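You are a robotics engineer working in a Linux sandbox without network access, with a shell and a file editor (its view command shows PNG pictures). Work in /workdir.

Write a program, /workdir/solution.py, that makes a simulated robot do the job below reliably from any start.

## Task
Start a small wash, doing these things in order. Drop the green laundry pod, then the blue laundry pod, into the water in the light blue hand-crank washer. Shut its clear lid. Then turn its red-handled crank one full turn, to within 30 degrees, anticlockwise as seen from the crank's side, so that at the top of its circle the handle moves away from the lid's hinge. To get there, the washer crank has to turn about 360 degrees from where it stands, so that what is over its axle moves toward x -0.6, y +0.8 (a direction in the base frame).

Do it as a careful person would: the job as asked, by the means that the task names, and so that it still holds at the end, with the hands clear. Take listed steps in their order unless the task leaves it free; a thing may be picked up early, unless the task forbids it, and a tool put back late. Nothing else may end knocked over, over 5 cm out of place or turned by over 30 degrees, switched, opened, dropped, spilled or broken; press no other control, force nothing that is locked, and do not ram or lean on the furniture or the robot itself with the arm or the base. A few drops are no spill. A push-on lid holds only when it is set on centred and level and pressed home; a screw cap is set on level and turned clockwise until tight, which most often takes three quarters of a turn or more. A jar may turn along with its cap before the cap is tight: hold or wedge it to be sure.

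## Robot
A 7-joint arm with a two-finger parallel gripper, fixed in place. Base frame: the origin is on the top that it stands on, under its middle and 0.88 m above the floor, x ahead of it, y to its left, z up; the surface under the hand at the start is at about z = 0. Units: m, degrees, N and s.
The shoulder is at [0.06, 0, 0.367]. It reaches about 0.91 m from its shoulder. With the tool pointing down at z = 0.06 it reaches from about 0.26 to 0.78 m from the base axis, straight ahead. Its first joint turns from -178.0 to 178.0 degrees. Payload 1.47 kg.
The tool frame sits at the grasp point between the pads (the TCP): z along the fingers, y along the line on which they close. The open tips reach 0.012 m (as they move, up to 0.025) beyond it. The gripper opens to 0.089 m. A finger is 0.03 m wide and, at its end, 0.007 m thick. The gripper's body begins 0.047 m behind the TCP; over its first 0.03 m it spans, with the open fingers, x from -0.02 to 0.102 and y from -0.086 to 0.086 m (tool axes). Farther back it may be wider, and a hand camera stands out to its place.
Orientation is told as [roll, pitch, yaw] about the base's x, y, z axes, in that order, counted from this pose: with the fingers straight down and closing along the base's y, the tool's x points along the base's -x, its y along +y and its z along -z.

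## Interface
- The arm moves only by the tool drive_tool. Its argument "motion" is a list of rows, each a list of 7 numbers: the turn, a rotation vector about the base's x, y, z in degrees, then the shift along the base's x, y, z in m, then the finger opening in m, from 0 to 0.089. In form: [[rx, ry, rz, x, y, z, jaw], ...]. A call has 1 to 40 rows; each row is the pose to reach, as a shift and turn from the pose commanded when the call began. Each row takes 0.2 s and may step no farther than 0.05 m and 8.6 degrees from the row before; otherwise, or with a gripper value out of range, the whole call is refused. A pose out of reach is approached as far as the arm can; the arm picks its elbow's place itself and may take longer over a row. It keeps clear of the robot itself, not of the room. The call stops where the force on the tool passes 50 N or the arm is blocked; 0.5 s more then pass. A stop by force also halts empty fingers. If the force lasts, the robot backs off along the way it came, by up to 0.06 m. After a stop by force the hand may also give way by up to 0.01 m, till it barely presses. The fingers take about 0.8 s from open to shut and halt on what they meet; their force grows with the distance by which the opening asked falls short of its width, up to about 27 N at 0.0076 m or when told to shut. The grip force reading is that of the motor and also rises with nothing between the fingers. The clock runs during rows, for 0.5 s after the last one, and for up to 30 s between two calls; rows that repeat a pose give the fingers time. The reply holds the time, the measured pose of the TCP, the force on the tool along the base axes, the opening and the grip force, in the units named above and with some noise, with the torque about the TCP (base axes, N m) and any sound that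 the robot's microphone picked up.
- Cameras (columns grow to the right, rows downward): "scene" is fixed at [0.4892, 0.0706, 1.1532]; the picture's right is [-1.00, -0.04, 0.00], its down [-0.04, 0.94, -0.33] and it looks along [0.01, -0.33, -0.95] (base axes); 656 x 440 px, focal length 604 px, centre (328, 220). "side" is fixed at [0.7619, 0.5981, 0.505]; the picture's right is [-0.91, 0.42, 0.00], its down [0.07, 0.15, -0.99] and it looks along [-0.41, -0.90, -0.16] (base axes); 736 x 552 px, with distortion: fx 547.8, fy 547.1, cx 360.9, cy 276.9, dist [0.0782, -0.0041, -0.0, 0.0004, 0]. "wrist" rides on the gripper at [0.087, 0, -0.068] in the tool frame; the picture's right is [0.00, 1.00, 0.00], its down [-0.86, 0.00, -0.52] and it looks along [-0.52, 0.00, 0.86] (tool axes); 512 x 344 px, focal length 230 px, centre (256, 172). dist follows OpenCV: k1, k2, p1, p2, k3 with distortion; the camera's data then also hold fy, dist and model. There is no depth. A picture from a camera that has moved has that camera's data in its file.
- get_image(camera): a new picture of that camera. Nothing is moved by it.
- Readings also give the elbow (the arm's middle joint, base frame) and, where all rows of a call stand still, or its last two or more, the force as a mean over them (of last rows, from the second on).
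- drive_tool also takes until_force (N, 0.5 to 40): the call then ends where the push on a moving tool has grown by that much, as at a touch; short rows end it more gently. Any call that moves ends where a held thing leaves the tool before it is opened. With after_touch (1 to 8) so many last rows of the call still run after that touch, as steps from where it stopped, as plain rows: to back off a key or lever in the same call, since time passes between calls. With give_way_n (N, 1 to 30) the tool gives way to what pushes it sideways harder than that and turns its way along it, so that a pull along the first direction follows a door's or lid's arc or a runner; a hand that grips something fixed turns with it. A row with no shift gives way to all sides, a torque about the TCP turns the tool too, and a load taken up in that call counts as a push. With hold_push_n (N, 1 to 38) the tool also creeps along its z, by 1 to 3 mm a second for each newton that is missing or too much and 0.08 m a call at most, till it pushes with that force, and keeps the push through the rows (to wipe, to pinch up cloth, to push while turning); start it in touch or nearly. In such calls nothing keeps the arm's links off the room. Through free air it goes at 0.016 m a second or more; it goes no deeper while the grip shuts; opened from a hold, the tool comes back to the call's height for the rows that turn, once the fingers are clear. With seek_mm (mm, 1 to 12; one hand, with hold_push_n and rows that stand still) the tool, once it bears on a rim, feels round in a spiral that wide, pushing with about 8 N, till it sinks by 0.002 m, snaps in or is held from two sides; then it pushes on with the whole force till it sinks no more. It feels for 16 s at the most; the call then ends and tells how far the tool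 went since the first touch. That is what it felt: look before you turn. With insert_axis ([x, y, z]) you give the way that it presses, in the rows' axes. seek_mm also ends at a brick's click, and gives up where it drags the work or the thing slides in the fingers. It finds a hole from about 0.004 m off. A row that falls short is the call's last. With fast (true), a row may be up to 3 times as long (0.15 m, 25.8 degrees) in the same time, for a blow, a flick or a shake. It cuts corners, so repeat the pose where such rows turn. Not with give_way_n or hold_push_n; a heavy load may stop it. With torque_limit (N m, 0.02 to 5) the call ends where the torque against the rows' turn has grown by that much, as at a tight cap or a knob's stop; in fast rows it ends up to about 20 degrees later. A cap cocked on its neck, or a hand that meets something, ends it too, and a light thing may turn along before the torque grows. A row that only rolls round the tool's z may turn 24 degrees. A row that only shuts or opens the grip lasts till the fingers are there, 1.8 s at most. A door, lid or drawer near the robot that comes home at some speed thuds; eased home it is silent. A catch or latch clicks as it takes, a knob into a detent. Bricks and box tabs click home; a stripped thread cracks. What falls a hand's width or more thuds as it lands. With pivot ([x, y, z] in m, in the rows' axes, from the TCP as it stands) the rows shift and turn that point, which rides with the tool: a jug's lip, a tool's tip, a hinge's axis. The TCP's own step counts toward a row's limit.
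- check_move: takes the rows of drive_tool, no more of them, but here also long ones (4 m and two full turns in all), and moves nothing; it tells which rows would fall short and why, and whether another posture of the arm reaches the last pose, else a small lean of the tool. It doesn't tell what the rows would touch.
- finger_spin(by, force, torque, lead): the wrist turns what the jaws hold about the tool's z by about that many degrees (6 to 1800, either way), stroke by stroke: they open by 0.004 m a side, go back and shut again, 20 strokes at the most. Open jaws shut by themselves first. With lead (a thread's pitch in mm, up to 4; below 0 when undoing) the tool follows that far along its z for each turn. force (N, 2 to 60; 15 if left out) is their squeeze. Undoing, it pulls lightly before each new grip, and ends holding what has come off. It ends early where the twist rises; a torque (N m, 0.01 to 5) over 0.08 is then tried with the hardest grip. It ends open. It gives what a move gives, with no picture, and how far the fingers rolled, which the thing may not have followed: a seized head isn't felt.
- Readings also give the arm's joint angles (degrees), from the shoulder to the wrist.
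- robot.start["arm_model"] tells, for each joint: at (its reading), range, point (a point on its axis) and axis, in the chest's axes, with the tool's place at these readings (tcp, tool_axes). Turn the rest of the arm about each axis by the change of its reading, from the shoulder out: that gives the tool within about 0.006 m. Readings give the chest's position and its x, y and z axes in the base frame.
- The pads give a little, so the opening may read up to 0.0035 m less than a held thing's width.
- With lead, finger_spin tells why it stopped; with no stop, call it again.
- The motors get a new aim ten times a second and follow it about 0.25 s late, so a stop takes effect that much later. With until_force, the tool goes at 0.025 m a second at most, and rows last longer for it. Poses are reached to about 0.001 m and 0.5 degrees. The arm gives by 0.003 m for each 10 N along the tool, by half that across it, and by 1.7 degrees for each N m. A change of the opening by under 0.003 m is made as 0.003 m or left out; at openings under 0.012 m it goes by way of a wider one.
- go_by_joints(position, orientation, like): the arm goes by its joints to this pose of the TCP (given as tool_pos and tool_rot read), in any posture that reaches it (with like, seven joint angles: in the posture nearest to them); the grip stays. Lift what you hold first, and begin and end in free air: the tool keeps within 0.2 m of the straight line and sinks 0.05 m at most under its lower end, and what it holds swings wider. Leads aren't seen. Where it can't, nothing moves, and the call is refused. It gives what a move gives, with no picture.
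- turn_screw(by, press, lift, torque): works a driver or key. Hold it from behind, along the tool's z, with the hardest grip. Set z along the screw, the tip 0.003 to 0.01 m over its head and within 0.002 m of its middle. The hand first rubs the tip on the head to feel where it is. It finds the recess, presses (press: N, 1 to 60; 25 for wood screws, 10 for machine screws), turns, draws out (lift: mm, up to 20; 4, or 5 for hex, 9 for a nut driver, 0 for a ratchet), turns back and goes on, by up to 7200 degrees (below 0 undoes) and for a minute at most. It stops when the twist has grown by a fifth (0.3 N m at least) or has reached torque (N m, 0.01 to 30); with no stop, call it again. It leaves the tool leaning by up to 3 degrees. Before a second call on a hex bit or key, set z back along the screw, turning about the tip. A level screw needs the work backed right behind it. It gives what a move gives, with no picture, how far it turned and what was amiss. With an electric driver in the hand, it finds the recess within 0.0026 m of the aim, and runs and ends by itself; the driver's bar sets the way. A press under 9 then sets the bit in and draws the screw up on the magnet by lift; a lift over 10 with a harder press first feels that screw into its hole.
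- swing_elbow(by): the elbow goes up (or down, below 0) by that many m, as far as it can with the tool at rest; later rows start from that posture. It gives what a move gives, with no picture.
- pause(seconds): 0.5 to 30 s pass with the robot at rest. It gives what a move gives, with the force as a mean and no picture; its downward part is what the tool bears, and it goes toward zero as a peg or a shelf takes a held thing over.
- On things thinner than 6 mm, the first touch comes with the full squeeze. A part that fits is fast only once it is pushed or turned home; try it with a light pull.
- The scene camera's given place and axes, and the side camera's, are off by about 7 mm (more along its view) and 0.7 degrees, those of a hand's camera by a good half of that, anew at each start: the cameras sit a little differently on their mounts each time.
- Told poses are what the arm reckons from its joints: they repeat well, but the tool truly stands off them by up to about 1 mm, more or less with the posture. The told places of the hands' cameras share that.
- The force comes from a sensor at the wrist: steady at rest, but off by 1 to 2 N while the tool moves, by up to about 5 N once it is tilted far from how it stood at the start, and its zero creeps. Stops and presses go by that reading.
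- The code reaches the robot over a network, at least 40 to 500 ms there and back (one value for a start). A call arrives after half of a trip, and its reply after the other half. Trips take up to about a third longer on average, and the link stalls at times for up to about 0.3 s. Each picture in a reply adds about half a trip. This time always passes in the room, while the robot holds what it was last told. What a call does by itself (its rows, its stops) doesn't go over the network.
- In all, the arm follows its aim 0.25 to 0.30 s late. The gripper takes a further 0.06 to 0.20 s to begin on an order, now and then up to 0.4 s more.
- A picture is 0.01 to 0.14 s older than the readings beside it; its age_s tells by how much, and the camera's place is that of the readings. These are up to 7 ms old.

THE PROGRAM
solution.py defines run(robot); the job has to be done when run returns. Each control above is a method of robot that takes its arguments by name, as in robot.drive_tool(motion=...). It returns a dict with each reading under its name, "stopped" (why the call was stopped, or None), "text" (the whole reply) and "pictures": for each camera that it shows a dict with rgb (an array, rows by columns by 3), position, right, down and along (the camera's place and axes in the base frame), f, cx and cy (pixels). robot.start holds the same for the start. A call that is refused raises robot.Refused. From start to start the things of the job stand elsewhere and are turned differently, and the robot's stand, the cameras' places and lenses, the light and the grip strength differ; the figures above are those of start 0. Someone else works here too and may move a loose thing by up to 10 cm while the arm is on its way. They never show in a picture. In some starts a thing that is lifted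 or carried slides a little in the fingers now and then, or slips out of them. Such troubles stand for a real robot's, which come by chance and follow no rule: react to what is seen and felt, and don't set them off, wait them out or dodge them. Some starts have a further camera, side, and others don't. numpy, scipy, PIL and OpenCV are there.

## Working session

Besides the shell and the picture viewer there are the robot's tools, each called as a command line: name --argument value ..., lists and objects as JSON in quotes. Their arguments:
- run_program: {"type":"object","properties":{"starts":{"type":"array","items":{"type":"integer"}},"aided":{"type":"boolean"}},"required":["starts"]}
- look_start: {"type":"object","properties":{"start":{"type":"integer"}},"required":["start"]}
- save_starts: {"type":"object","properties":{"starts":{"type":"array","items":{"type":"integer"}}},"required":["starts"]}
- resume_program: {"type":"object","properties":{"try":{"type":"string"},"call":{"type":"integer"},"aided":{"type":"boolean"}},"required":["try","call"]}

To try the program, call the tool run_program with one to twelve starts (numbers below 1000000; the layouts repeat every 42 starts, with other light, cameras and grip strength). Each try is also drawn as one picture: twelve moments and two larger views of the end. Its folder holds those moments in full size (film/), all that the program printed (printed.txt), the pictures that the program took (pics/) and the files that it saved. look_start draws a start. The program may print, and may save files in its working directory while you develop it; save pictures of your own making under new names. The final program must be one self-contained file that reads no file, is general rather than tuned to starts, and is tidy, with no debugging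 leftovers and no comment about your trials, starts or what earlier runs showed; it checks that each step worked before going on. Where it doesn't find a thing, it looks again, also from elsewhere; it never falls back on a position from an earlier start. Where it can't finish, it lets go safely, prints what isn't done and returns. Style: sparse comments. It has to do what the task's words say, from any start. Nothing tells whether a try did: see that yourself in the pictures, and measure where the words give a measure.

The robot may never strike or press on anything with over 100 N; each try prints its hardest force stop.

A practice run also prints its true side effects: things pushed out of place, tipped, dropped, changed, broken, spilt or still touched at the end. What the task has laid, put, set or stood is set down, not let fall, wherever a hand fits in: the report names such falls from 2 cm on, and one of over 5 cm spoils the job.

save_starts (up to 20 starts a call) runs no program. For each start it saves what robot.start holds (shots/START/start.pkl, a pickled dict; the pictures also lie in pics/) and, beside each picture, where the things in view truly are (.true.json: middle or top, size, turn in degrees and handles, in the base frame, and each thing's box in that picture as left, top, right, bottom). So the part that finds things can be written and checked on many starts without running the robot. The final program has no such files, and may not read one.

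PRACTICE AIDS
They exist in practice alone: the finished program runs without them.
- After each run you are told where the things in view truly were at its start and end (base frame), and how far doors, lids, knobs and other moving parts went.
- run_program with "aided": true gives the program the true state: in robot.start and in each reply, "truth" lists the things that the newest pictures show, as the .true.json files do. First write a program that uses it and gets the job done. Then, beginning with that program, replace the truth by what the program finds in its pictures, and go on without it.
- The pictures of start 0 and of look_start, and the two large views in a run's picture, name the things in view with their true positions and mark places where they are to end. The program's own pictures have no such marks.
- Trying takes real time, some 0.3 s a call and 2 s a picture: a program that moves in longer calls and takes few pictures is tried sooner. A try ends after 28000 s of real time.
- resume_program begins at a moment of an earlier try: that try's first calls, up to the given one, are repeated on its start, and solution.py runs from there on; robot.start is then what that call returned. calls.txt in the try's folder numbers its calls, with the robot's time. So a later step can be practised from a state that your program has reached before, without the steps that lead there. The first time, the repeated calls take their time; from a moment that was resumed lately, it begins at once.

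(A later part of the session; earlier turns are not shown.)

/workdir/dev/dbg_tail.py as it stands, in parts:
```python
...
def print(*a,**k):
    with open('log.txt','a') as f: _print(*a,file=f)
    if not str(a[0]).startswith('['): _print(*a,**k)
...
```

View /workdir/dev/v1113.png

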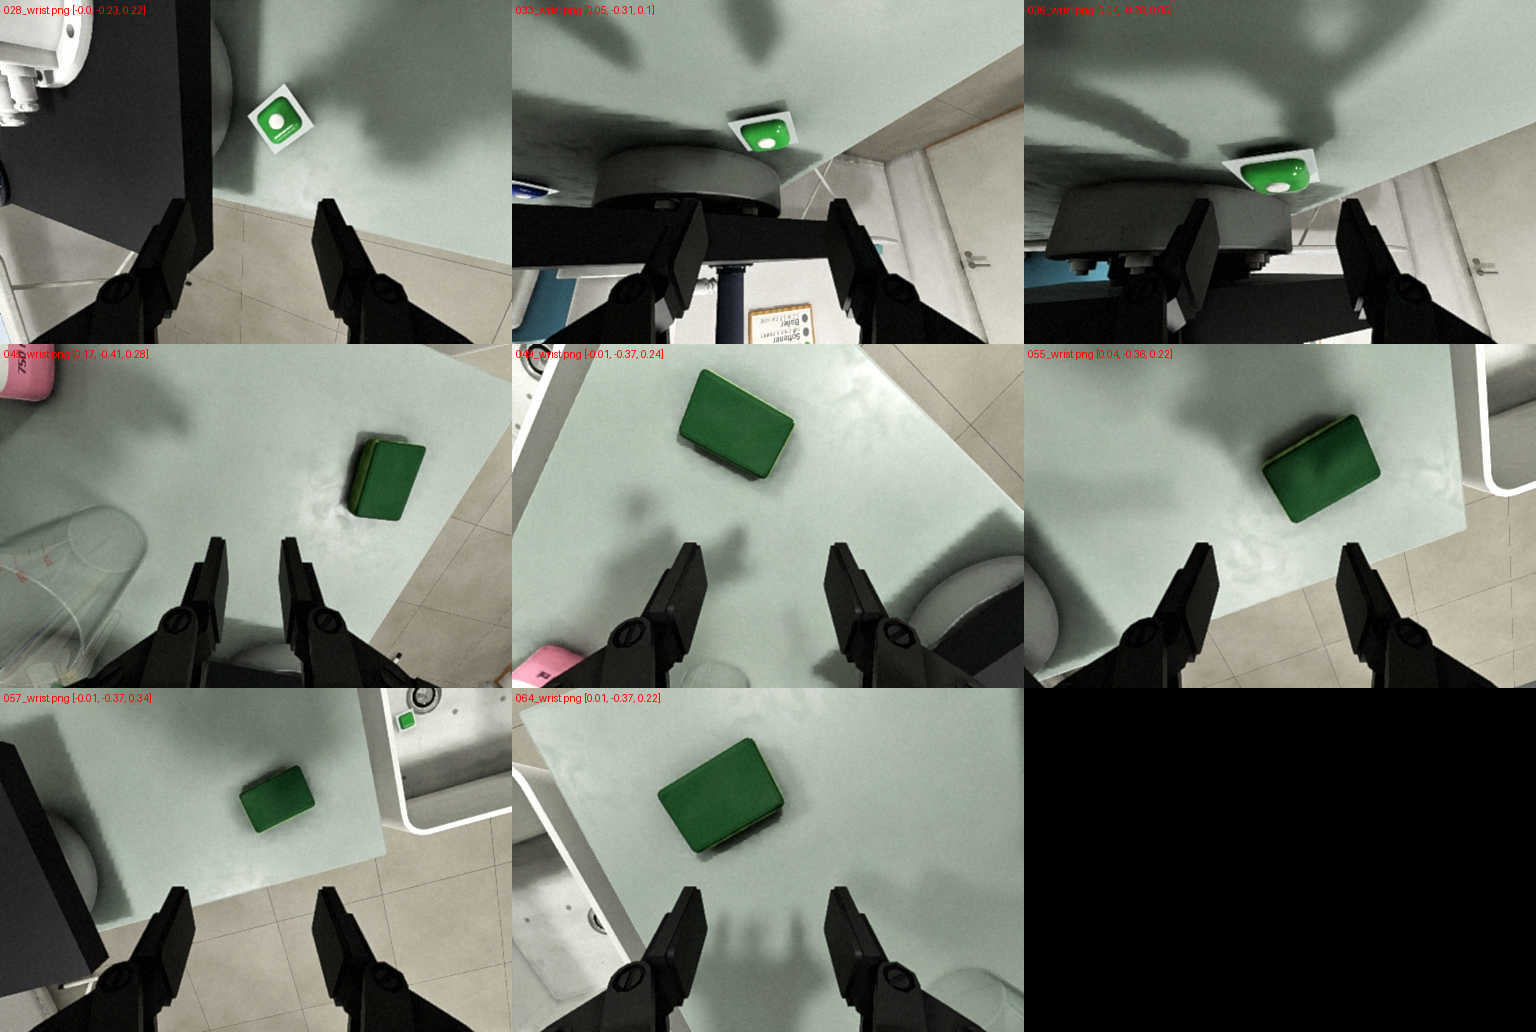

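```bash
cd /workdir; sed -n 1285,1864p solution.py
```

```text
def over_counter(room, points, slack):
    x, y, _ = np.moveaxis(room.to_local(points), -1, 0)
    return (x > -slack) & (x < COUNTER_LENGTH) & (y > 0) & (y < COUNTER_DEPTH + slack)


# ---------------------------------------------------------------- moving

class Arm:
    """The robot, with the pose that it was last told to hold."""

    def __init__(self, robot, world):
        self.robot, self.world, self.planner = robot, world, Planner(world)
        self.jaw = min(WIDE, robot.start['opening'])
        self.clicks = 0
        self.note(robot.start)

    def note(self, reply, aim=None):
        stopped = reply['stopped'] or ('out of reach' if 'out of reach' in reply['text'] else None)
        self.q, self.opening = from_reading(reply['joint angles']), reply['opening']
        self.clicks += 'click' in reply['text']
        self.pos = np.array(reply['tool_pos'])
        self.rot = Rotation.from_euler('xyz', reply['tool_rot'], degrees=True).as_matrix() @ TOOL_DOWN
        if aim is not None and not stopped:
            self.pos, self.rot = aim
        return stopped

    def view(self, camera):
        picture = self.robot.get_image(camera=camera)['pictures'][camera]
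        return View(picture, camera == 'wrist', self.q, self.opening)

    def wait(self, seconds):
        self.note(self.robot.pause(seconds=seconds), (self.pos, self.rot))

    def drive(self, poses, **guards):
        """One row for each pose. Gives the reason if the arm stopped short."""
        for first in range(0, len(poses), 40):
            part = poses[first:first + 40]
            rows = [[*Rotation.from_matrix(rot @ self.rot.T).as_rotvec(degrees=True), *(pos - self.pos), self.jaw]
                    for pos, rot in part]
            if stopped := self.note(self.robot.drive_tool(motion=np.array(rows).tolist(), **guards), part[-1]):
                return stopped
        return None

    def follow(self, places, rots, speed=0.1, **guards):
        """Goes straight from pose to pose."""
        poses, (pos, rot) = [], (self.pos, self.rot)
        for next_pos, next_rot in zip(places, rots):
            spin = Rotation.from_matrix(next_rot @ rot.T).as_rotvec()
            shift = next_pos - pos
            count = int(np.ceil(max(np.linalg.norm(shift) / (0.2 * speed), np.linalg.norm(spin) / (5 * DEG), 1)))
            poses += [(pos + shift * share, Rotation.from_rotvec(spin * share).as_matrix() @ rot)
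                      for share in np.arange(1, count + 1) / count]
            pos, rot = next_pos, next_rot
        return self.drive(poses, **guards)

    def back_out(self, plan):
        """Returns along a plan from wherever the tool has got to."""
        passed = max(np.argmin(np.linalg.norm(plan.pos - self.pos, axis=1)) - 1, 0)
        self.follow(plan.pos[passed::-1], plan.rot[passed::-1])

    def grip(self, jaw):
        self.jaw = jaw
        return self.drive([(self.pos, self.rot)] * 2)

    def gain_room(self):
        for _ in range(4):
            before = self.world.clearance(self.q[None], self.jaw)[0]
            if before > 0.9:
                return
            self.follow(*self.planner.way_out(self.q, self.jaw), until_force=8)
            if self.world.clearance(self.q[None], self.jaw)[0] < before + 0.05:
                return

    def by_joints(self, goal, like):
        pos, rot = tool_pose(goal)
        angles = Rotation.from_matrix(rot @ TOOL_DOWN).as_euler('xyz', degrees=True)
        try:
            reply = self.robot.go_by_joints(position=pos.tolist(), orientation=angles.tolist(), like=to_reading(like))
        except self.robot.Refused:
            return 'refused'
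        return self.note(reply, (pos, rot))

    def by_tool(self, goal):
        """Leads the tool where the joints would, if the arm then stays clear."""
        pos, rot = tool_pose(joint_line(self.q, goal))
        postures, miss = track(self.q[None], pos[None], rot[None])
        clearance = self.world.clearance(postures[0], self.jaw)
        if miss[0] > 0.002 or clearance.min() < min(0.5, clearance[0] - 0.1):
            return 'refused'
        return self.follow(pos[1:], rot[1:])

    def to_stage(self, stage):
        """A tool that will point level or upward is led there first, as the joints might take another posture."""
        if tool_pose(stage)[1][2, 2] > -0.1 and (stopped := self.by_tool(stage)) not in (None, 'refused'):
            return stopped
        stopped = self.by_joints(stage, stage)
        return self.by_tool(stage) if stopped == 'refused' else stopped

    def travel(self, goal):
        """Goes to a posture round all that is known. Gives the reason if it did not get there."""
        for _ in range(4):
            way = self.planner.transit(self.q, goal, self.jaw)
            if way is None:
                return 'no way'
            stages = []
            for a, b in zip(way, way[1:]):
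                count = int(np.ceil((np.abs(b - a) / DEG / [30, 25, 30, 25, 50, 40, 90]).max() + 1e-6))
                stages += list(np.linspace(a, b, count + 1)[1:])
            for stage in stages:
                stopped = self.to_stage(stage)
                if stopped == 'refused':
                    self.planner.barred.append(stage)
                    break
                if stopped:
                    return stopped
                off = np.linalg.norm(np.diff(robot_balls(np.array([self.q, stage]), self.jaw), axis=0), axis=2).max()
                if stage is stages[-1]:
                    if off > 0.006:
                        stopped = self.by_joints(goal, 2 * goal - self.q)
                    return None if stopped == 'refused' else stopped
                if off > 0.03:
                    break
        return 'no way'


# ---------------------------------------------------------------- the job

POD_SQUEEZE, HANDLE_GRIP, HANDLE_CAGE = 0.0055, 0.019, 0.03
FULL_TURN = 2 * np.pi
ARM_GIVE = 0.015


class Slip(Trouble):
    """The pod has left the fingers."""


def apart(a, b):
    return np.linalg.norm(a.origin - b.origin)


class Job:
    def __init__(self, robot):
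        self.robot, self.world = robot, World()
        self.arm = Arm(robot, self.world)
        self.planner = self.arm.planner
        self.mount = np.zeros(6)
        self.floating, self.fallen = [], set()
        self.way_back = None

    # -- getting about

    def reach(self, move, plans=None):
        """Brings the arm to the start of a manoeuvre. Gives the plan as it runs from there."""
        arm = self.arm
        for share in (0.85, 0.7, 0.4, 0.0):
            plans = plans or self.planner.search_hard(move, arm.q)
            for plan in plans:
                if plan.clearance < max(LEAST_CLEARANCE, share * min(plans[0].clearance, 0.8)):
                    continue
                stopped = arm.travel(plan.postures[0])
                self.check_pod()
                if stopped == 'no way':
                    continue
                if stopped:
                    arm.gain_room()
                    break
                actual = self.planner.from_here(plan.move, plan.choice, arm.q)
                if actual.clearance >= max(LEAST_CLEARANCE - 0.1, min(0.6 * plan.clearance, GOOD_CLEARANCE)):
                    return actual
            plans = None
        raise Trouble('no safe way was found for the arm')

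    def picture(self):
        view = self.arm.view('wrist')
        view.remount(self.mount)
        return view

    def look_at(self, target, distances, unlike=None):
        """Pictures of a place from one side after another, as far as the arm can get there."""
        for distance in distances:
            try:
                self.reach(Look(self.world, target, distance, self.arm.jaw, unlike))
            except Trouble:
                continue
            unlike = self.arm.rot
            yield self.picture()

    def look_around(self, near, distance):
        """Pictures of the counter, from the part nearest to a place outward."""
        room = self.world.room
        spots = room.to_base(stack(*np.meshgrid(np.arange(0.1, 1.6, 0.2), [0.22, 0.5]), 0).reshape(-1, 3))
        spots = spots[np.abs(np.linalg.norm(spots - SHOULDER * EX, axis=1) - 0.5) < 0.35]
        for spot in sorted(spots, key=lambda spot: np.linalg.norm(spot - near))[:10]:
            plans = self.planner.search(Look(self.world, spot, distance, self.arm.jaw), self.arm.q)
            if plans[0].clearance > GOOD_CLEARANCE:
                yield from self.look_at(spot, [distance])

    # -- finding things

    def survey(self):
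        arm, world = self.arm, self.world
        views = [View(self.robot.start['pictures'][name], name == 'wrist', arm.q, arm.opening)
                 for name in ('scene', 'wrist')]
        score, world.room = find_room(views)
        for _ in range(4):
            if score > ROOM_SURE:
                break
            arm.follow([arm.pos], [arm.rot @ turn(EZ, -np.sign(arm.q[6]) * 70 * DEG)], until_force=6)
            views += [arm.view('scene'), self.picture()]
            score, world.room = find_room(views)
        if score < ROOM_LIKELY:
            raise Trouble('the counter was not recognised')
        world.washer = find_washer(views, world.room)
        arm.gain_room()
        if world.washer is None:
            self.search_washer()
        views += self.measure_washer(MOUNT_DOUBT)
        score, room = fit_room(views)
        if score > 0.5 and np.linalg.norm(room.to_local(SHOULDER) - world.room.to_local(SHOULDER)) < 0.06:
            world.room = room
        for colour in POD_TINTS:
            seen = [pod for view in views for pod in self.pods_in(view, colour)]
            if seen:
                world.pods[colour] = max(seen, key=lambda pod: pod.likeness)

    def search_washer(self):
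        world = self.world
        world.washer_doubt = 0.025
        views = [self.arm.view('scene')]
        around = self.look_around(0.5 * EX if world.washer is None else world.washer.origin, 0.65)
        while (washer := find_washer(views, world.room, world.crank)) is None:
            views = [next(around, None)]
            if views[0] is None:
                raise Trouble('the washer was not found')
        world.washer = washer

    def fit_washer(self, view, mount_doubt):
        """Tries the washer as it is believed to stand, then with its crank elsewhere, then moved."""
        world = self.world
        fit = WasherFit([view], world.washer, world.crank, self.mount, mount_doubt, 0.02)
        if fit.share[1] < 0.4 and world.crank > 15 * DEG:
            crank = find_crank(view, world.washer, world.crank)
            fit = WasherFit([view], world.washer, crank, self.mount, mount_doubt, 0.02)
        if not fit.sound and (moved := find_washer([view], world.room, world.crank)):
            fit = WasherFit([view], moved, world.crank, self.mount, mount_doubt, 0.02)
        return fit

    def measure_washer(self, mount_doubt=0.15 * MOUNT_DOUBT):
        """Fits the washer to pictures from two sides. Gives the pictures."""
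        world, views, unlike = self.world, [], None
        for attempt in range(7):
            self.reach(LookAtWasher(world, self.arm.jaw, unlike))
            view, unlike = self.picture(), self.arm.rot
            fit = self.fit_washer(view, mount_doubt)
            if not fit.sound:
                if attempt % 2:
                    self.search_washer()
                continue
            views = views[-1:] + [view] if apart(fit.washer, world.washer) < 0.025 else [view]
            world.washer = fit.washer
            if len(views) > 1:
                fit = WasherFit(views, fit.washer, fit.crank, self.mount, mount_doubt, 0.012)
                if fit.sound:
                    world.washer, world.crank, world.washer_doubt, self.mount = fit.washer, fit.crank, 0.002, fit.mount
                    for view in views:
                        view.remount(self.mount)
                    return views
        raise Trouble('the washer could not be measured')

    def washer_in_place(self, view):
        world = self.world
        fit = WasherFit([view], world.washer, world.crank, self.mount, 0.15 * MOUNT_DOUBT, 0.012)
        return fit.share[0] > 0.5 and fit.matched[0] > 12 and apart(fit.washer, world.washer) < 0.008

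    def pods_in(self, view, colour):
        """The pods of a colour that a picture shows outside the tub."""
        washer, found = self.world.washer, []
        for pod in find_pods(view, colour, self.world.room, colour in self.fallen):
            sight = washer.to_local(np.linspace(pod.origin + FILM_HEIGHT * EZ, view.eye, 200))
            if distance_to_solids(sight, posts=[(0.0, 0.0, 0.095, RIM_TOP)]).min() > 0:
                found.append(pod)
        return found

    def in_tub(self, view, colour):
        """Where a picture shows a pod on the water, in the washer's frame; else None."""
        grid = stack(*np.meshgrid(*[np.arange(-0.09, 0.091, 0.002)] * 2), WATER_LEVEL)
        tint = view.sample(pod_tint(view, colour) * view.open, self.world.washer.to_base(grid))
        score = cv2.blur(tint, (11, 11)) * (np.hypot(grid[..., 0], grid[..., 1]) < 0.085)
        return grid.reshape(-1, 3)[score.argmax()] if score.max() > 0.28 else None

    def find_pod(self, colour):
        """Looks where the pod was last seen, then about the counter."""
        world = self.world
        last = world.pods.pop(colour, None)

        def pictures():
            if last is not None:
                world.pods[colour] = last
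                yield from self.look_at(last.origin, [0.24, 0.34])
            yield self.arm.view('scene')
            yield from self.look_around((last or world.washer).origin, 0.38)

        for view in pictures():
            for pod in self.pods_in(view, colour)[:2]:
                world.pods[colour] = pod
                if pod.whole and pod.likeness > 0.65 and np.linalg.norm(view.eye - pod.origin) < 0.36:
                    return pod
                for close_up in self.look_at(pod.origin, [0.22], self.arm.rot):
                    for near in self.pods_in(close_up, colour)[:1]:
                        if near.likeness > 0.55:
                            world.pods[colour] = near
                            return near
        raise Trouble(f'the {colour} pod was not found')

    # -- the pods

    def check_pod(self):
        if self.world.carrying and self.arm.opening < self.arm.jaw + 0.0012:
            self.world.carrying = False
            raise Slip('the pod slipped from the fingers')

    def plan_pick(self, colour):
        pod = self.find_pod(colour)
        plans = self.planner.search_hard(Pick(colour, pod, False), self.arm.q)
        if plans[0].clearance < 0.55 and not pod.on_edge:
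            plans = best_first(plans + self.planner.search_hard(Pick(colour, pod, True), self.arm.q))
        return plans

    def aim_anew(self, colour, plan):
        """The plan corrected by a picture from here; None if the pod has moved or cannot be reached so."""
        world, aimed, view = self.world, plan.move.pod, self.picture()
        if world.sight_gap(view.eye[None], aimed.origin[None] + 0.015 * EZ)[0] < 0.012:
            return plan
        pod = min(self.pods_in(view, colour), key=lambda pod: apart(pod, aimed), default=None)
        if pod is None:
            return None
        world.pods[colour] = pod
        twist = 0.0 if pod.on_edge or aimed.on_edge else wrap(pod.yaw - aimed.yaw, np.pi / 2)
        if apart(pod, aimed) > 0.012 or abs(twist) > 22 * DEG:
            return None
        for yaw in (aimed.yaw + 0.6 * twist, aimed.yaw):
            move = Pick(colour, Pod(pod.origin, yaw, aimed.on_edge), plan.move.by_corners)
            corrected = self.planner.from_here(move, plan.choice, self.arm.q)
            if corrected.clearance >= LEAST_CLEARANCE - 0.1:
                return corrected
        return None

    def squeeze(self, widest):
        """Closes gently on each width that a pod may show. Tells whether one is held."""
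        arm = self.arm
        for width in (POD_DIAGONAL, POD_WIDTH, POD_HEIGHT):
            if width <= widest:
                arm.grip(max(width - POD_SQUEEZE, 0.012))
                if arm.opening > arm.jaw + 0.0012:
                    return arm.opening < arm.jaw + 0.0125
        return False

    def pick(self, colour):
        """Tells whether the pod is lifted."""
        arm, world = self.arm, self.world
        arm.grip(POD_GAP)
        plans = self.plan_pick(colour)
        plan = first = self.reach(plans[0].move, plans)
        for stage in (0, 2):
            arm.follow(plan.pos[stage:stage + 1], plan.rot[stage:stage + 1], until_force=6)
            plan = self.aim_anew(colour, plan)
            if plan is None:
                arm.follow(first.pos[:1], first.rot[:1])
                return False
        if arm.follow(plan.pos[2:], plan.rot[2:], until_force=6) == 'out of reach':
            world.stand_margin += 0.0015
        world.carrying = np.linalg.norm(arm.pos - plan.pos[-1]) < 0.004 and self.squeeze(plan.move.width)
        if world.carrying:
            self.way_back = plan
            del world.pods[colour]
        else:
            arm.grip(POD_GAP)
        arm.follow(plan.pos[2::-1], plan.rot[2::-1], speed=0.06)
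        self.check_pod()
        return world.carrying

    def drop(self):
        arm, world = self.arm, self.world
        for _ in range(3):
            plan = self.reach(Drop(world.washer, self.floating))
            in_place = self.washer_in_place(self.picture())
            stopped = in_place and arm.follow(plan.pos, plan.rot, until_force=6)
            if in_place and not stopped:
                arm.grip(POD_RELEASE)
                world.carrying = False
                arm.wait(1)
            arm.follow(plan.pos[:1], plan.rot[:1])
            if not world.carrying:
                return
            self.check_pod()
            self.measure_washer()
        raise Trouble('the way into the tub is blocked')

    def afloat(self, colour):
        """Tells whether the pod is seen on the water, from here or from other sides."""
        water = self.world.washer.to_base(WATER_LEVEL * EZ)
        for view in itertools.chain([self.picture()], self.look_at(water, [0.33, 0.28, 0.38], self.arm.rot)):
            if (place := self.in_tub(view, colour)) is not None:
                self.floating.append(place)
                return True
        return False

    def mark_fallen(self, colour):
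        """Notes where a pod that has slipped may lie, so that the arm keeps off it."""
        below = Pod(self.arm.pos, 0.0)
        seen = [pod for pod in self.pods_in(self.picture(), colour) if apart(pod, below) < 0.3]
        self.world.pods[colour] = seen[0] if seen else below

    def load(self, colour):
        """Brings one pod into the water."""
        arm, world = self.arm, self.world
        for _ in range(8):
            try:
                if not self.pick(colour):
                    continue
                self.drop()
            except Slip:
                print(f'The {colour} pod slipped from the fingers.')
                arm.wait(1)
                self.mark_fallen(colour)
            below = Pod(arm.pos, 0.0)
            if apart(below, world.washer) < 0.25 and self.afloat(colour):
                world.pods.pop(colour, None)
                return
            world.pods.setdefault(colour, below)
            self.fallen.add(colour)
        raise Trouble(f'the {colour} pod could not be brought to the tub')

    # -- the lid

    def swing_lid(self, move):
        arm, world = self.arm, self.world
        plan = self.reach(move)
        if not arm.follow(plan.pos, plan.rot, until_force=12):
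            world.lid = (0.0, move.angles[-1])
        arm.wait(2.5)
        arm.back_out(plan)

    def press_lid(self):
        """Presses ever harder till the catch clicks. Tells whether the lid is home."""
        arm = self.arm
        plan = self.reach(PushLid(self.world.washer, 28 * DEG, 0.0))
        felt = arm.follow(plan.pos, plan.rot, until_force=12)
        for force in (5, 15, 30, 40):
            if not arm.clicks:
                pressed = plan.pos[-1] - (0.008 + 0.0003 * force) * EZ
                felt = arm.follow([pressed], plan.rot[-1:], speed=0.01, until_force=force) or felt
        down = arm.pos[2] < plan.pos[-1, 2] + 0.01
        arm.back_out(plan)
        return arm.clicks or (felt and down)

    def shut_lid(self):
        arm, world = self.arm, self.world
        arm.grip(0.0)
        self.measure_washer()
        arm.clicks = 0
        self.swing_lid(TipLid(world.washer, LID_OPEN, 55 * DEG))
        if not arm.clicks:
            self.swing_lid(PushLid(world.washer, 58 * DEG, 25 * DEG))
        if not arm.clicks and not self.press_lid():
            raise Trouble('the lid did not come down')
        world.lid = (0.0, 0.0)

    # -- the crank

    def plan_crank(self):
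        """The next part of the turn: as long as one posture allows, and without a grip if that can be."""
        world, q = self.world, self.arm.q
        start = world.crank

        def ends(*spans):
            stops = (start + span * DEG for span in spans)
            return sorted({FULL_TURN if stop > FULL_TURN - 20 * DEG else stop for stop in stops}, reverse=True)

        for kind, spans, least_score in ((GuideCrank, (180, 120, 90, 60, 40), -0.2),
                                         (TurnCrank, (120, 90, 60), -np.inf)):
            for end in ends(*spans):
                plans = self.planner.search(kind(world.washer, start, end), q)
                if plans[0].clearance > GOOD_CLEARANCE and plans[0].score > least_score:
                    return plans
        end, = ends(30)
        plans = self.planner.search_hard(TurnCrank(world.washer, start, end, 15 * DEG), q)
        if plans[0].clearance < GOOD_CLEARANCE and end > start:
            pushes = self.planner.search_hard(PushCrank(world.washer, start, end), q)
            plans = max(plans, pushes, key=lambda found: found[0].clearance)
        return plans

    def stroke_crank(self, places, rots, gripping):
        """Rolls the loose fingers back, then takes the handle on. Tells whether that went well."""
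        arm = self.arm
        if not gripping:
            return not arm.follow(places, rots, until_force=9)
        arm.follow(places[:1], rots[:1])
        arm.grip(HANDLE_GRIP)
        went = HANDLE_GRIP + 0.002 < arm.opening < 0.028 and not arm.follow(places[1:], rots[1:], until_force=20)
        arm.grip(HANDLE_LOOSE)
        return went

    def run_crank(self, plans):
        """Tells whether that part of the turn went as planned."""
        arm, world, move = self.arm, self.world, plans[0].move
        pushing, guiding = isinstance(move, PushCrank), isinstance(move, GuideCrank)
        arm.grip(0.0 if pushing else HANDLE_GAP)
        plan = self.reach(move, plans)
        went = not arm.follow(plan.pos[:4], plan.rot[:4], until_force=8)
        if went and pushing:
            went = not arm.follow(plan.pos[4:-3], plan.rot[4:-3], until_force=12)
            world.crank = move.end if went else (move.start + move.end) / 2
        elif went:
            if guiding:
                arm.grip(HANDLE_CAGE)
            for first in range(3, len(plan.pos) - 3, 3):
                went = self.stroke_crank(plan.pos[first:first + 3], plan.rot[first:first + 3], not guiding)
                if not went:
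                    break
                world.crank = move.angles[first + 2]
            arm.grip(HANDLE_GAP)
        if went:
            arm.follow(plan.pos[-3:], plan.rot[-3:])
        else:
            arm.follow([arm.pos - 0.07 * arm.rot[:, 2]], [arm.rot], until_force=8)
        return went

    def draw_back(self):
        """Draws the washer fully onto the counter if its foot juts over the edge opposite the crank."""
        world, room, washer = self.world, self.world.room, self.world.washer
        jut = room.to_local(washer.to_base(stack(*PLATE_CORNERS.T, 0)))[:, 1].max() - COUNTER_DEPTH
        if jut < 0.005 or washer.rot[:, 0] @ room.rot[:, 1] > -0.9:
            return
        shift = min(jut + 0.008, 0.032)
        plans = self.planner.search_hard(DrawWasher(washer, world.crank, shift + ARM_GIVE), self.arm.q)
        if plans[0].clearance > GOOD_CLEARANCE:
            if self.run_crank(plans):
                world.washer = Placement(*washer.to_base(shift * EX)[:2], washer.yaw)
            world.washer_doubt = 0.01
            self.measure_washer()

    def turn_crank(self):
        world, mishaps = self.world, 0
        self.measure_washer()
        self.draw_back()
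        for _ in range(20):
            mishaps += not self.run_crank(self.plan_crank())
            self.measure_washer()
            if abs(world.crank - FULL_TURN) < 12 * DEG:
                return
            if mishaps > 4:
                break
        raise Trouble(f'the crank stands at about {world.crank / DEG:.0f} degrees')

    def let_go(self):
        """Frees the handle, or sets a held pod down where it lay, and takes the hand clear."""
        arm, plan = self.arm, self.way_back
        if arm.jaw in (HANDLE_GRIP, HANDLE_CAGE):
            arm.grip(HANDLE_GAP)
        if self.world.carrying and not arm.travel(plan.postures[0]):
            arm.follow(plan.pos, plan.rot, until_force=6)
            arm.grip(POD_GAP)
            arm.follow(plan.pos[2::-1], plan.rot[2::-1])
        self.world.carrying = False
        arm.gain_room()


def run(robot):
    job = Job(robot)
    steps = [('drop in the green pod', lambda: job.load('green')), ('drop in the blue pod', lambda: job.load('blue')),
             ('shut the lid', job.shut_lid), ('turn the crank', job.turn_crank)]
    try:
        job.survey()
        while steps:
            steps[0][1]()
            print('Done:', steps.pop(0)[0])
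    except (Trouble, robot.Refused) as trouble:
        print(f'Stopped: {trouble}. Not done:', ', '.join(name for name, _ in steps))
        job.let_go()
```

```bash
cd /workdir
cat > solution.py <<'E'
def run(robot):
    s = robot.start
    print(s['t'], s['tool_pos'], s['tool_rot'], s['opening'], s['joint angles'])
    print(s['text'][:600])
E
ls dev; cat dev/build.sh; sed -n 1215,1290p dev/final_v5.py
```

```text
a.png
an.py
an2.py
anom.sh
b_tr.py
bg1.png
bg2.png
build.sh
carve.py
carve2.py
col.py
common.py
dbg.py
dbg_tail.py
dims.py
dims2.py
e1.py
e10.py
e11.py
e12.py
e13.py
e14.py
e15.py
e16.py
e17.py
e18.py
e19.py
e2.py
e3.py
e4.py
e5.py
e6.py
e7.py
e8.py
e9.py
explib.py
f5.py
f6.py
f7.py
f8.py
feas.py
feas2.py
feas3.py
feas4.py
final_v4.py
final_v5.py
gen1.py
jug.py
kin.py
lm.py
m_scene0.png
m_scene1.png
m_scene2.png
m_scene3.png
m_side.png
masks.pkl
mast.py
model0.py
mont.py
null.py
null2.py
o.txt
o1.txt
o2.py
o2.txt
ortho.py
ov.py
parts
parts_v1
parts_v2
parts_v3
parts_v4
parts_v5_before
rooms.json
rooms_new.json
rv.py
shelf.py
sol.py
summ.py
t_21.py
t_499.py
t_all.py
t_blk.py
t_carry.py
t_close.py
t_draw.py
t_edge.py
t_g2.py
t_guide.py
t_link.py
t_pick.py
t_pk.py
t_pk2.py
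t_pod.py
t_room.py
t_room2.py
t_roomlog.py
t_seg.py
t_start.py
t_tub.py
t_wash.py
v1113.png
v_pod.py
v_room.py
v_room2.py
v_room3.py
wov.py
#!/bin/sh
cat /workdir/dev/parts/[0-9]*.py > /workdir/solution.py
for f in "$@"; do cat $f >> /workdir/solution.py; done
            * ramp(saturation, 0.7 * least, 1.3 * least) * ramp(saturation * value, 0.02, 0.04))


def find_pods(view, colour, room, fallen):
    """Places on the counter that show a pod of a colour, the likeliest first. A fallen one may stand on edge."""
    cell = 0.002
    grid = room.to_base(stack(*np.meshgrid(np.arange(-0.05, COUNTER_LENGTH, cell),
                                           np.arange(-0.05, COUNTER_DEPTH + 0.08, cell)), FILM_HEIGHT))
    radius = cell * np.hypot(*np.mgrid[-17:18, -17:18])
    body, around = (radius > 0.007) & (radius < 0.017), (radius > 0.027) & (radius < 0.034)
    tint = pod_tint(view, colour)
    score = cv2.filter2D(view.sample(tint, grid), -1, body / body.sum() - 1.5 * around / around.sum())
    score = cv2.GaussianBlur(score, (0, 0), 1)
    peaks = np.argwhere((score > 0.22) & (score == cv2.dilate(score, np.ones((21, 21)))))
    pods = []
    for place in (grid[row, column] for row, column in peaks):
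        sight = room.to_local(np.linspace(place, view.eye, 200))
        if over_counter(room, place, 0.03) and distance_to_solids(sight, ROOM_BOXES).min() > -0.01:
            pod = fit_pod(view, tint, place)
            if fallen and pod.likeness < 0.88:
                pod = max(pod, fit_pod_on_edge(view, tint, place), key=lambda pod: pod.likeness)
            pods.append(pod)
    return sorted((pod for pod in pods if pod.likeness > 0.35), key=lambda pod: -pod.likeness)


def fit_pod(view, tint, middle):
    """Fits the coloured square and the pale film round it, part of which the square's dome may hide."""
    pale = np.log(view.rgb.min(2) + 0.05)
    along = np.linspace(-1, 1, 9)
    sight = middle - view.eye
    overhang = (POD_HEIGHT - FILM_HEIGHT) * sight / max(-sight[2], 0.02)
    middle, yaw = middle - 0.3 * overhang * [1, 1, 0], 0.0
    for reach, swing in ((0.005, 45 * DEG), (0.0012, 9 * DEG)):
        x, y, yaws = np.meshgrid(*[np.linspace(-reach, reach, 7)] * 2, yaw + np.linspace(-swing, swing, 19))
        centres = (middle + stack(x, y, 0)).reshape(-1, 1, 3)
        sides = turn(EZ, -yaws.reshape(-1, 1) - np.arange(4) * np.pi / 2)
        hidden = np.maximum(sides[..., :1, :] @ overhang - 0.004, 0)

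        def ring(image, out, length):
            points = stack(out + hidden, length * along, 0) @ sides
            return view.sample(image, centres + points.reshape(len(centres), -1, 3))

        film = ring(pale, 0.0205, 0.02)
        inner = np.clip(film - ring(pale, 0.015, 0.013), -0.8, 0.8).mean(1)
        outer = np.clip(film - ring(pale, 0.0255, 0.02), -0.3, 0.3).mean(1)
        colour = ring(tint, 0.0135, 0.013).mean(1) - ring(tint, 0.023, 0.02).mean(1)
        best = np.argmax(0.5 * inner + 2 * outer + 0.5 * colour)
        middle, yaw = centres[best, 0], yaws.flat[best]
    return Pod(middle, yaw, False, colour[best] * (0.3 + 0.7 * ramp(outer[best], 0.0, 0.1)),
               ring(view.open, 0.019, 0.019)[best].min() > 0.5)


def fit_pod_on_edge(view, tint, middle):
    """Fits the outline of an upright lens to the coloured patch."""
    radii, around = np.array([0.0185, 0.009, 0.0185]), np.linspace(0, 2 * np.pi, 24, endpoint=False)[:, None]
    sight = middle - view.eye
    middle, yaw = middle + sight * (POD_ON_EDGE / 2 - middle[2]) / min(sight[2], -0.02), 0.0
    for reach, swing in ((0.008, 90 * DEG), (0.002, 18 * DEG)):
        x, y, yaws = np.meshgrid(*[np.linspace(-reach, reach, 7)] * 2, yaw + np.linspace(-swing, swing, 19))
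        centres, rots = (middle + stack(x, y, 0)).reshape(-1, 1, 3), turn(EZ, -yaws.ravel())
        facing = unit(apply(rots, sight) / radii)[:, None]
        across = unit(np.cross(facing, [1, 0.01, 0]))
        outline = (across * np.cos(around) + np.cross(facing, across) * np.sin(around)) * radii @ rots
        inner, rim, outer = (view.sample(tint, centres + size * outline).mean(1) for size in (0.6, 0.85, 1.3))
        score = (inner + rim) / 2 - outer
        best = np.argmax(score)
        middle, yaw = centres[best, 0], yaws.flat[best]
    return Pod(middle, yaw, True, score[best], view.sample(view.open, middle + 1.2 * outline[best, None]).min() > 0.5)


def over_counter(room, points, slack):
    x, y, _ = np.moveaxis(room.to_local(points), -1, 0)
    return (x > -slack) & (x < COUNTER_LENGTH) & (y > 0) & (y < COUNTER_DEPTH + slack)


# ---------------------------------------------------------------- moving
```

resume_program --try "070_start1113" --call 31

```text
start 1113: the program ran to its end; ended at 58 s after 0 calls; force stops 0; side effects: pod1 is still touched; picture: runs/071_start1113/film.png
truly, at the start (base frame, m): laundry pod middle [-0.023, -0.164, 0.009], turned 41.0 degrees; hand-crank washer middle [0.202, 0.408, 0.109], turned -55.0 degrees; laundry pod middle [0.195, 0.066, 0.009], turned 139.0 degrees; hand-crank washer lid middle [0.267, 0.456, 0.333], turned to 74.7 degrees (shut 0.0, open 100.0); washer crank middle [0.286, 0.271, 0.201], turned to -0.0 degrees (shut 0.0, open 360.0); dryer sheet box middle [0.305, 0.523, 0.635], turned -89.0 degrees; salt block middle [0.313, 0.664, 0.62], turned -87.0 degrees; dryer sheet box middle [0.388, 0.659, 0.635], turned -86.0 degrees
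truly, at the end (base frame, m): laundry pod middle [0.003, -0.206, 0.076], turned 27.0 degrees; hand-crank washer middle [0.202, 0.408, 0.109], turned -55.0 degrees; laundry pod middle [0.195, 0.066, 0.009], turned 139.0 degrees; hand-crank washer lid middle [0.267, 0.456, 0.333], turned to 74.7 degrees (shut 0.0, open 100.0); washer crank middle [0.286, 0.271, 0.201], turned to -0.0 degrees (shut 0.0, open 360.0); scouring sponge middle [0.0, -0.4, 0.014]; right laundry drawer middle [0.106, -0.244, -0.15], slid to 0.0 (shut 0.0, open 0.42); laundry jug middle [0.299, -0.21, 0.073], turned 110.0 degrees; detergent dispenser middle [0.359, 0.01, 0.097], turned -90.0 degrees; detergent dispenser pump middle [0.342, 0.01, 0.22], slid to -0.0 (shut 0.0, open 0.014); delicates wash bottle middle [0.399, -0.41, 0.109], turned -90.0 degrees
truly, parts that move: hand-crank washer lid turns from 0 (shut) to 100 (open) degrees: 74.7 at the start, 74.7 to 74.7 on the way, 74.7 at the end; washer crank turns from 0 (shut) to 360 (open) degrees: -0 at the start, -0 to -0 on the way, -0 at the end; detergent dispenser pump slides from 0 (shut) to 14 (open) mm: -0 at the start, -0 to -0 on the way, -0 at the end; top centre laundry drawer slides from 0 (shut) to 420 (open) mm: 0 at the start, 0 to 0 on the way, 0 at the end; right laundry drawer slides from 0 (shut) to 420 (open) mm: 0 at the start, 0 to 0 on the way, 0 at the end
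58.0 [0.0065, -0.2102, 0.1003] [2.8, -36.6, 116.2] 0.0305 [-93.8, 10.0, 4.4, 152.7, -23.2, 52.6, -6.4]
t: 58.0
tool_pos: [0.0065, -0.2102, 0.1003]
tool_rot: [2.8, -36.6, 116.2]
wrist_force: [0.0, 1.2, -0.8]
ft_torque: [-0.1, 0.01, 0.06]
opening: 0.0305
grip_force: 12.8
joint angles: [-93.8, 10.0, 4.4, 152.7, -23.2, 52.6, -6.4]
elbow: [0.0571, -0.102, 0.6469]
joints allow a turn about the tool's z of: [180.0, -170.0]
chest position: [-0.0, 0.0001, 0.3669]
chest axes: [[1.0, 0.0, 0.0], [0.0, 1.0, 0.0], [0.0, 0.0, 1.0]]
```

resume_program --try "070_start1113" --call 32

```text
start 1113: the program ran to its end; ended at 62 s after 0 calls; force stops 0; side effects: pod1 is still touched; picture: runs/072_start1113/film.png
truly, at the start (base frame, m): laundry pod middle [-0.023, -0.164, 0.009], turned 41.0 degrees; hand-crank washer middle [0.202, 0.408, 0.109], turned -55.0 degrees; laundry pod middle [0.195, 0.066, 0.009], turned 139.0 degrees; hand-crank washer lid middle [0.267, 0.456, 0.333], turned to 74.7 degrees (shut 0.0, open 100.0); washer crank middle [0.286, 0.271, 0.201], turned to -0.0 degrees (shut 0.0, open 360.0); dryer sheet box middle [0.305, 0.523, 0.635], turned -89.0 degrees; salt block middle [0.313, 0.664, 0.62], turned -87.0 degrees; dryer sheet box middle [0.388, 0.659, 0.635], turned -86.0 degrees
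truly, at the end (base frame, m): laundry pod middle [0.055, -0.298, 0.113], turned 23.0 degrees; hand-crank washer middle [0.202, 0.408, 0.109], turned -55.0 degrees; laundry pod middle [0.195, 0.066, 0.009], turned 139.0 degrees; hand-crank washer lid middle [0.267, 0.456, 0.333], turned to 74.7 degrees (shut 0.0, open 100.0); washer crank middle [0.286, 0.271, 0.201], turned to -0.0 degrees (shut 0.0, open 360.0); scouring sponge middle [0.0, -0.4, 0.014]; laundry jug middle [0.299, -0.21, 0.073], turned 110.0 degrees; right laundry drawer middle [0.106, -0.244, -0.15], slid to 0.0 (shut 0.0, open 0.42); delicates wash bottle middle [0.399, -0.41, 0.109], turned -90.0 degrees; delicates wash bottle cap middle [0.399, -0.41, 0.212], turned -90.0 degrees; detergent dispenser pump middle [0.342, 0.01, 0.22], slid to -0.0 (shut 0.0, open 0.014); detergent dispenser middle [0.359, 0.01, 0.097], turned -90.0 degrees
truly, parts that move: hand-crank washer lid turns from 0 (shut) to 100 (open) degrees: 74.7 at the start, 74.7 to 74.7 on the way, 74.7 at the end; washer crank turns from 0 (shut) to 360 (open) degrees: -0 at the start, -0 to -0 on the way, -0 at the end; right laundry drawer slides from 0 (shut) to 420 (open) mm: 0 at the start, 0 to 0 on the way, 0 at the end; detergent dispenser pump slides from 0 (shut) to 14 (open) mm: -0 at the start, -0 to -0 on the way, -0 at the end
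61.7 [0.0577, -0.2916, 0.1379] [10.2, -13.2, 110.6] 0.0305 [-69.3, -3.0, -14.4, 155.9, -22.2, 39.5, 3.2]
t: 61.7
tool_pos: [0.0577, -0.2916, 0.1379]
tool_rot: [10.2, -13.2, 110.6]
wrist_force: [-0.2, 0.8, -0.6]
ft_torque: [-0.1, 0.0, 0.02]
opening: 0.0305
grip_force: 12.7
joint angles: [-69.3, -3.0, -14.4, 155.9, -22.2, 39.5, 3.2]
elbow: [0.0601, -0.038, 0.6619]
chest position: [-0.0, 0.0001, 0.3669]
chest axes: [[1.0, 0.0, 0.0], [0.0, 1.0, 0.0], [0.0, 0.0, 1.0]]
```

resume_program --try "070_start1113" --call 33

```text
start 1113: the program ran to its end; ended at 63 s after 0 calls; force stops 0; side effects: pod1 is still touched; picture: runs/073_start1113/film.png
truly, at the start (base frame, m): laundry pod middle [-0.023, -0.164, 0.009], turned 41.0 degrees; hand-crank washer middle [0.202, 0.408, 0.109], turned -55.0 degrees; laundry pod middle [0.195, 0.066, 0.009], turned 139.0 degrees; hand-crank washer lid middle [0.267, 0.456, 0.333], turned to 74.7 degrees (shut 0.0, open 100.0); washer crank middle [0.286, 0.271, 0.201], turned to -0.0 degrees (shut 0.0, open 360.0); dryer sheet box middle [0.305, 0.523, 0.635], turned -89.0 degrees; salt block middle [0.313, 0.664, 0.62], turned -87.0 degrees; dryer sheet box middle [0.388, 0.659, 0.635], turned -86.0 degrees
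truly, at the end (base frame, m): laundry pod middle [0.152, -0.36, 0.172], turned 17.0 degrees; hand-crank washer middle [0.202, 0.408, 0.109], turned -55.0 degrees; laundry pod middle [0.195, 0.066, 0.009], turned 139.0 degrees; hand-crank washer lid middle [0.267, 0.456, 0.333], turned to 74.7 degrees (shut 0.0, open 100.0); washer crank middle [0.286, 0.271, 0.201], turned to -0.0 degrees (shut 0.0, open 360.0); laundry jug middle [0.299, -0.21, 0.073], turned 110.0 degrees; scouring sponge middle [0.0, -0.4, 0.014]; delicates wash bottle cap middle [0.399, -0.41, 0.212], turned -90.0 degrees; delicates wash bottle middle [0.399, -0.41, 0.109], turned -90.0 degrees; right laundry drawer middle [0.106, -0.244, -0.15], slid to 0.0 (shut 0.0, open 0.42); detergent dispenser pump middle [0.342, 0.01, 0.22], slid to -0.0 (shut 0.0, open 0.014); detergent dispenser middle [0.359, 0.01, 0.097], turned -90.0 degrees
truly, parts that move: hand-crank washer lid turns from 0 (shut) to 100 (open) degrees: 74.7 at the start, 74.7 to 74.7 on the way, 74.7 at the end; washer crank turns from 0 (shut) to 360 (open) degrees: -0 at the start, -0 to -0 on the way, -0 at the end; right laundry drawer slides from 0 (shut) to 420 (open) mm: 0 at the start, 0 to 0 on the way, 0 at the end; detergent dispenser pump slides from 0 (shut) to 14 (open) mm: -0 at the start, -0 to -0 on the way, -0 at the end
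62.9 [0.1477, -0.3436, 0.1958] [1.8, 10.2, 107.5] 0.0305 [-47.7, -16.1, -30.7, 159.3, -20.9, 25.7, 12.7]
t: 62.9
tool_pos: [0.1477, -0.3436, 0.1958]
tool_rot: [1.8, 10.2, 107.5]
wrist_force: [0.0, -0.1, -0.5]
ft_torque: [0.0, 0.0, 0.0]
opening: 0.0305
grip_force: 12.8
joint angles: [-47.7, -16.1, -30.7, 159.3, -20.9, 25.7, 12.7]
elbow: [0.0151, 0.01, 0.6609]
chest position: [-0.0, 0.0001, 0.3669]
chest axes: [[1.0, 0.0, 0.0], [0.0, 1.0, 0.0], [0.0, 0.0, 1.0]]
```

```bash
cd /workdir; cp dev/final_v5.py solution.py; sed -n 873,948p solution.py; sed -n 1200,1218p solution.py; cat dev/common.py | head -60; cat dev/t_edge.py | head -50; ls dev/parts; cat runs/070_start1113/pics/064_wrist.json
```

```text
# ---------------------------------------------------------------- pictures

def ramp(value, low, high):
    return np.clip((value - low) / (high - low), 0, 1)


class View:
    """A white-balanced picture and its pinhole camera."""

    def __init__(self, picture, on_hand, q, jaw):
        self.on_hand, self.trust = on_hand, 1.0 if on_hand else 0.25
        self.told_eye = self.eye = np.array(picture['position'], float)
        self.told_axes = self.axes = np.array([picture[name] for name in ('right', 'down', 'along')], float).T
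        self.focal = np.array([picture['f'], picture.get('fy') or picture['f']])
        self.centre = np.array([picture['cx'], picture['cy']]) - 0.5
        rgb = np.asarray(picture['rgb'], np.float32) + 2
        if picture.get('dist') is not None:
            lens = np.vstack([np.c_[np.diag(self.focal), self.centre], EZ])
            rgb = cv2.undistort(rgb, lens, np.array(picture['dist'], float)) + 1
        smooth = cv2.blur(rgb, (5, 5))
        self.burnt = smooth.max(2) > 235
        pale = smooth[::3, ::3][~self.burnt[::3, ::3]]
        pale = pale[pale.min(1) > 0.72 * pale.max(1)]
        if len(pale) > 50:
            pale = pale[pale.sum(1) >= np.percentile(pale.sum(1), 85)]
            rgb /= np.median(pale / pale[:, 1:2], 0)
        self.rgb = rgb / 255
        self.hue, self.saturation, self.value = cv2.split(cv2.cvtColor(self.rgb, cv2.COLOR_RGB2HSV))
        self.open = self.past_robot(q, jaw)

    def remount(self, error):
        """Corrects the wrist camera's told pose by a shift and a turn in its own axes."""
        if self.on_hand:
            self.eye = self.told_eye + self.told_axes @ error[:3]
            self.axes = self.told_axes @ Rotation.from_rotvec(error[3:]).as_matrix()

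    def past_robot(self, q, jaw):
        """One where the robot does not hide the room, else zero."""
        free = np.ones(self.hue.shape, np.float32)
        balls = robot_balls(q[None], jaw)[0]
        depths = (balls - self.eye) @ self.axes[:, 2]
        for pixel, depth, radius in zip(self.project(balls), depths, RADIUS):
            if depth > 2.5 * radius and np.abs(pixel).max() < 3000:
                size = self.focal[0] * (radius + (0.002 if self.on_hand else 0.012)) / depth
                cv2.circle(free, tuple(np.round(pixel).astype(int).tolist()), int(size), 0, -1)
        return free

    def tint(self, hue, spread, saturation):
        """How much each pixel looks like a colour, from 0 to 1."""
        return (ramp(np.abs(wrap(self.hue - hue, 360)), 1.3 * spread, 0.7 * spread)
                * ramp(self.saturation, 0.7 * saturation, 1.3 * saturation) * ramp(self.value, 0.08, 0.16))

    def project(self, points):
        seen = (np.asarray(points) - self.eye) @ self.axes
        return self.centre + self.focal * seen[..., :2] / np.maximum(seen[..., 2:], 1e-3)

    def rays(self, pixels):
        flat = (np.asarray(pixels) - self.centre) / self.focal
        return unit(flat @ self.axes[:, :2].T + self.axes[:, 2])

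    def cast(self, pixels, height):
        rays = self.rays(pixels)
        return self.eye + rays * (height - self.eye[2]) / np.minimum(rays[..., 2:], -1e-3)

    def sample(self, image, points):
        return read(image, self.project(points))


def read(image, pixels):
    """Values of an image between its pixels; zero outside."""
    rows = np.clip(pixels, -9, 9999).astype(np.float32).reshape(-1, *pixels.shape[-2:])
    values = cv2.remap(image, rows, None, cv2.INTER_LINEAR)
    return values.reshape(pixels.shape[:-1] + image.shape[2:])


# ---------------------------------------------------------------- finding the workplace
        good = np.concatenate([(np.abs(miss) < 1.5) & (match['weight'] > 0.2)
                               for miss, match in zip(misses(x), matches)])
        kinds, in_sight = (np.concatenate([match[key] for match in matches]) for key in ('kinds', 'in_sight'))
        self.matched = np.bincount(kinds, good)
        self.share = self.matched / np.maximum(np.bincount(kinds, in_sight), 1)
        rim, handle, plate = self.matched
        self.sound = (self.share[0] > 0.55 and self.share[1] > 0.65 and rim > 25
                      and handle > (5, 19)[len(views) > 1] and handle + 0.3 * plate > 7)


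def pod_tint(view, colour):
    """How much each pixel looks like a pod's gel, which is nearly black in shade."""
    hue, saturation, value = cv2.split(cv2.cvtColor(cv2.GaussianBlur(view.rgb, (0, 0), 0.6), cv2.COLOR_RGB2HSV))
    middle, spread, least = POD_TINTS[colour]
    return (ramp(np.abs(wrap(hue - middle, 360)), 1.3 * spread, 0.7 * spread)
            * ramp(saturation, 0.7 * least, 1.3 * least) * ramp(saturation * value, 0.02, 0.04))


def find_pods(view, colour, room, fallen):
import pickle,json,glob,os,numpy as np,cv2
def starts():
    return [s for s in sorted(int(os.path.basename(p)) for p in glob.glob('/workdir/shots/*')) if os.path.exists(f'/workdir/shots/{s}/start.pkl')]
def load(s):
    d=pickle.load(open(f'/workdir/shots/{s}/start.pkl','rb'))
    T={}
    pods=[]
    others=[]
    for f in glob.glob(f'/workdir/shots/{s}/pics/*.true.json'):
        for t in json.load(open(f))['things']:
            if t['name']=='laundry pod':
                if t['centre'] not in [p['centre'] for p in pods]: pods.append(t)
            elif t['name'] in('hand-crank washer','hand-crank washer lid','washer crank'): T[t['name']]=t
            elif t['centre'] not in [p['centre'] for p in others]: others.append(t)
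    T['pods']=pods;T['others']=others
    return d,T
def montage(ims,cols,scale=1.0,labels=None):
    ims=[cv2.resize(i,None,fx=scale,fy=scale,interpolation=cv2.INTER_AREA if scale<1 else cv2.INTER_CUBIC) for i in ims]
    h=max(i.shape[0] for i in ims);w=max(i.shape[1] for i in ims)
    rows=(len(ims)+cols-1)//cols
    M=np.zeros((rows*h,cols*w,3),np.uint8)
    for k,i in enumerate(ims):
        r,c=divmod(k,cols);M[r*h:r*h+i.shape[0],c*w:c*w+i.shape[1]]=i
        if labels: cv2.putText(M,str(labels[k]),(c*w+4,r*h+18),cv2.FONT_HERSHEY_SIMPLEX,0.6,(255,0,0),2)
    return M
def save(p,rgb): cv2.imwrite(p,rgb[...,::-1])
def roompose(T):
    "room frame = base frame of start 0; returns (angle, offset) with base = R(angle) room + offset"
    ref={'dryer sheet box':([0.722,-0.305],-179),'floor cleaner bottle':([0.09,-0.309],172),'salt block':([0.864,-0.313],-177)}
    for o in T['others']:
        if o['name'] in ref:
            p,y=ref[o['name']];d=(o['yaw']-y+180)%360-180;a=round(d/45)*45
            if abs(d-a)>1.5: continue
            c,s=np.cos(np.radians(a)),np.sin(np.radians(a))
            return a,np.array(o['centre'][:2])-np.array([[c,-s],[s,c]])@p
from feas import *
run='053_start497';V=[json.loads(l) for l in open(f'/workdir/runs/{run}/views.txt')]
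fs=sorted(glob.glob(f'/workdir/runs/{run}/pics/*.png'))[-len(V):]
from PIL import Image
truth={'blue':np.array([.316,-.174]),'green':np.array([.435,-.227])}
for v,f in zip(V,fs):
    c=json.load(open(f[:-4]+'.json'));c['rgb']=np.array(Image.open(f).convert('RGB'))
    if v['room'] is None: continue
    view=S.View(c,v['cam']=='wrist',np.array(v['q']),v['jaw']);view.remount(np.array(v['mount']));room=S.Placement(*v['room']);out=''
    for col in truth:
        tint=S.pod_tint(view,col)
        for p in S.find_pods(view,col,room,True):
            a=S.fit_pod(view,tint,p.origin+[0,0,.0085]);b=S.fit_pod_on_edge(view,tint,p.origin+[0,0,.0085])
            e=(p.origin[:2]-truth[col])*1000
            out+=f" {col[0]}{'E' if p.on_edge else 'F'} {e.round().astype(int) if abs(e).max()<25 else ''} y{np.degrees(p.yaw):.0f} {p.likeness:.2f}(f{a.likeness:.2f} e{b.likeness:.2f}) {'w' if p.whole else ''};"
    print(os.path.basename(f)[:5],out)
1_arm.py
2_world.py
3_plan.py
4_see.py
5_things.py
6_move.py
7_job.py
{"position": [0.0088, -0.3666, 0.2173], "right": [0.3225, 0.9465, 0.0103], "down": [0.9158, -0.3147, 0.2494], "along": [0.2393, -0.071, -0.9683], "f": 229.5, "cx": 256.0, "cy": 172.0, "age_s": 0.098}
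```

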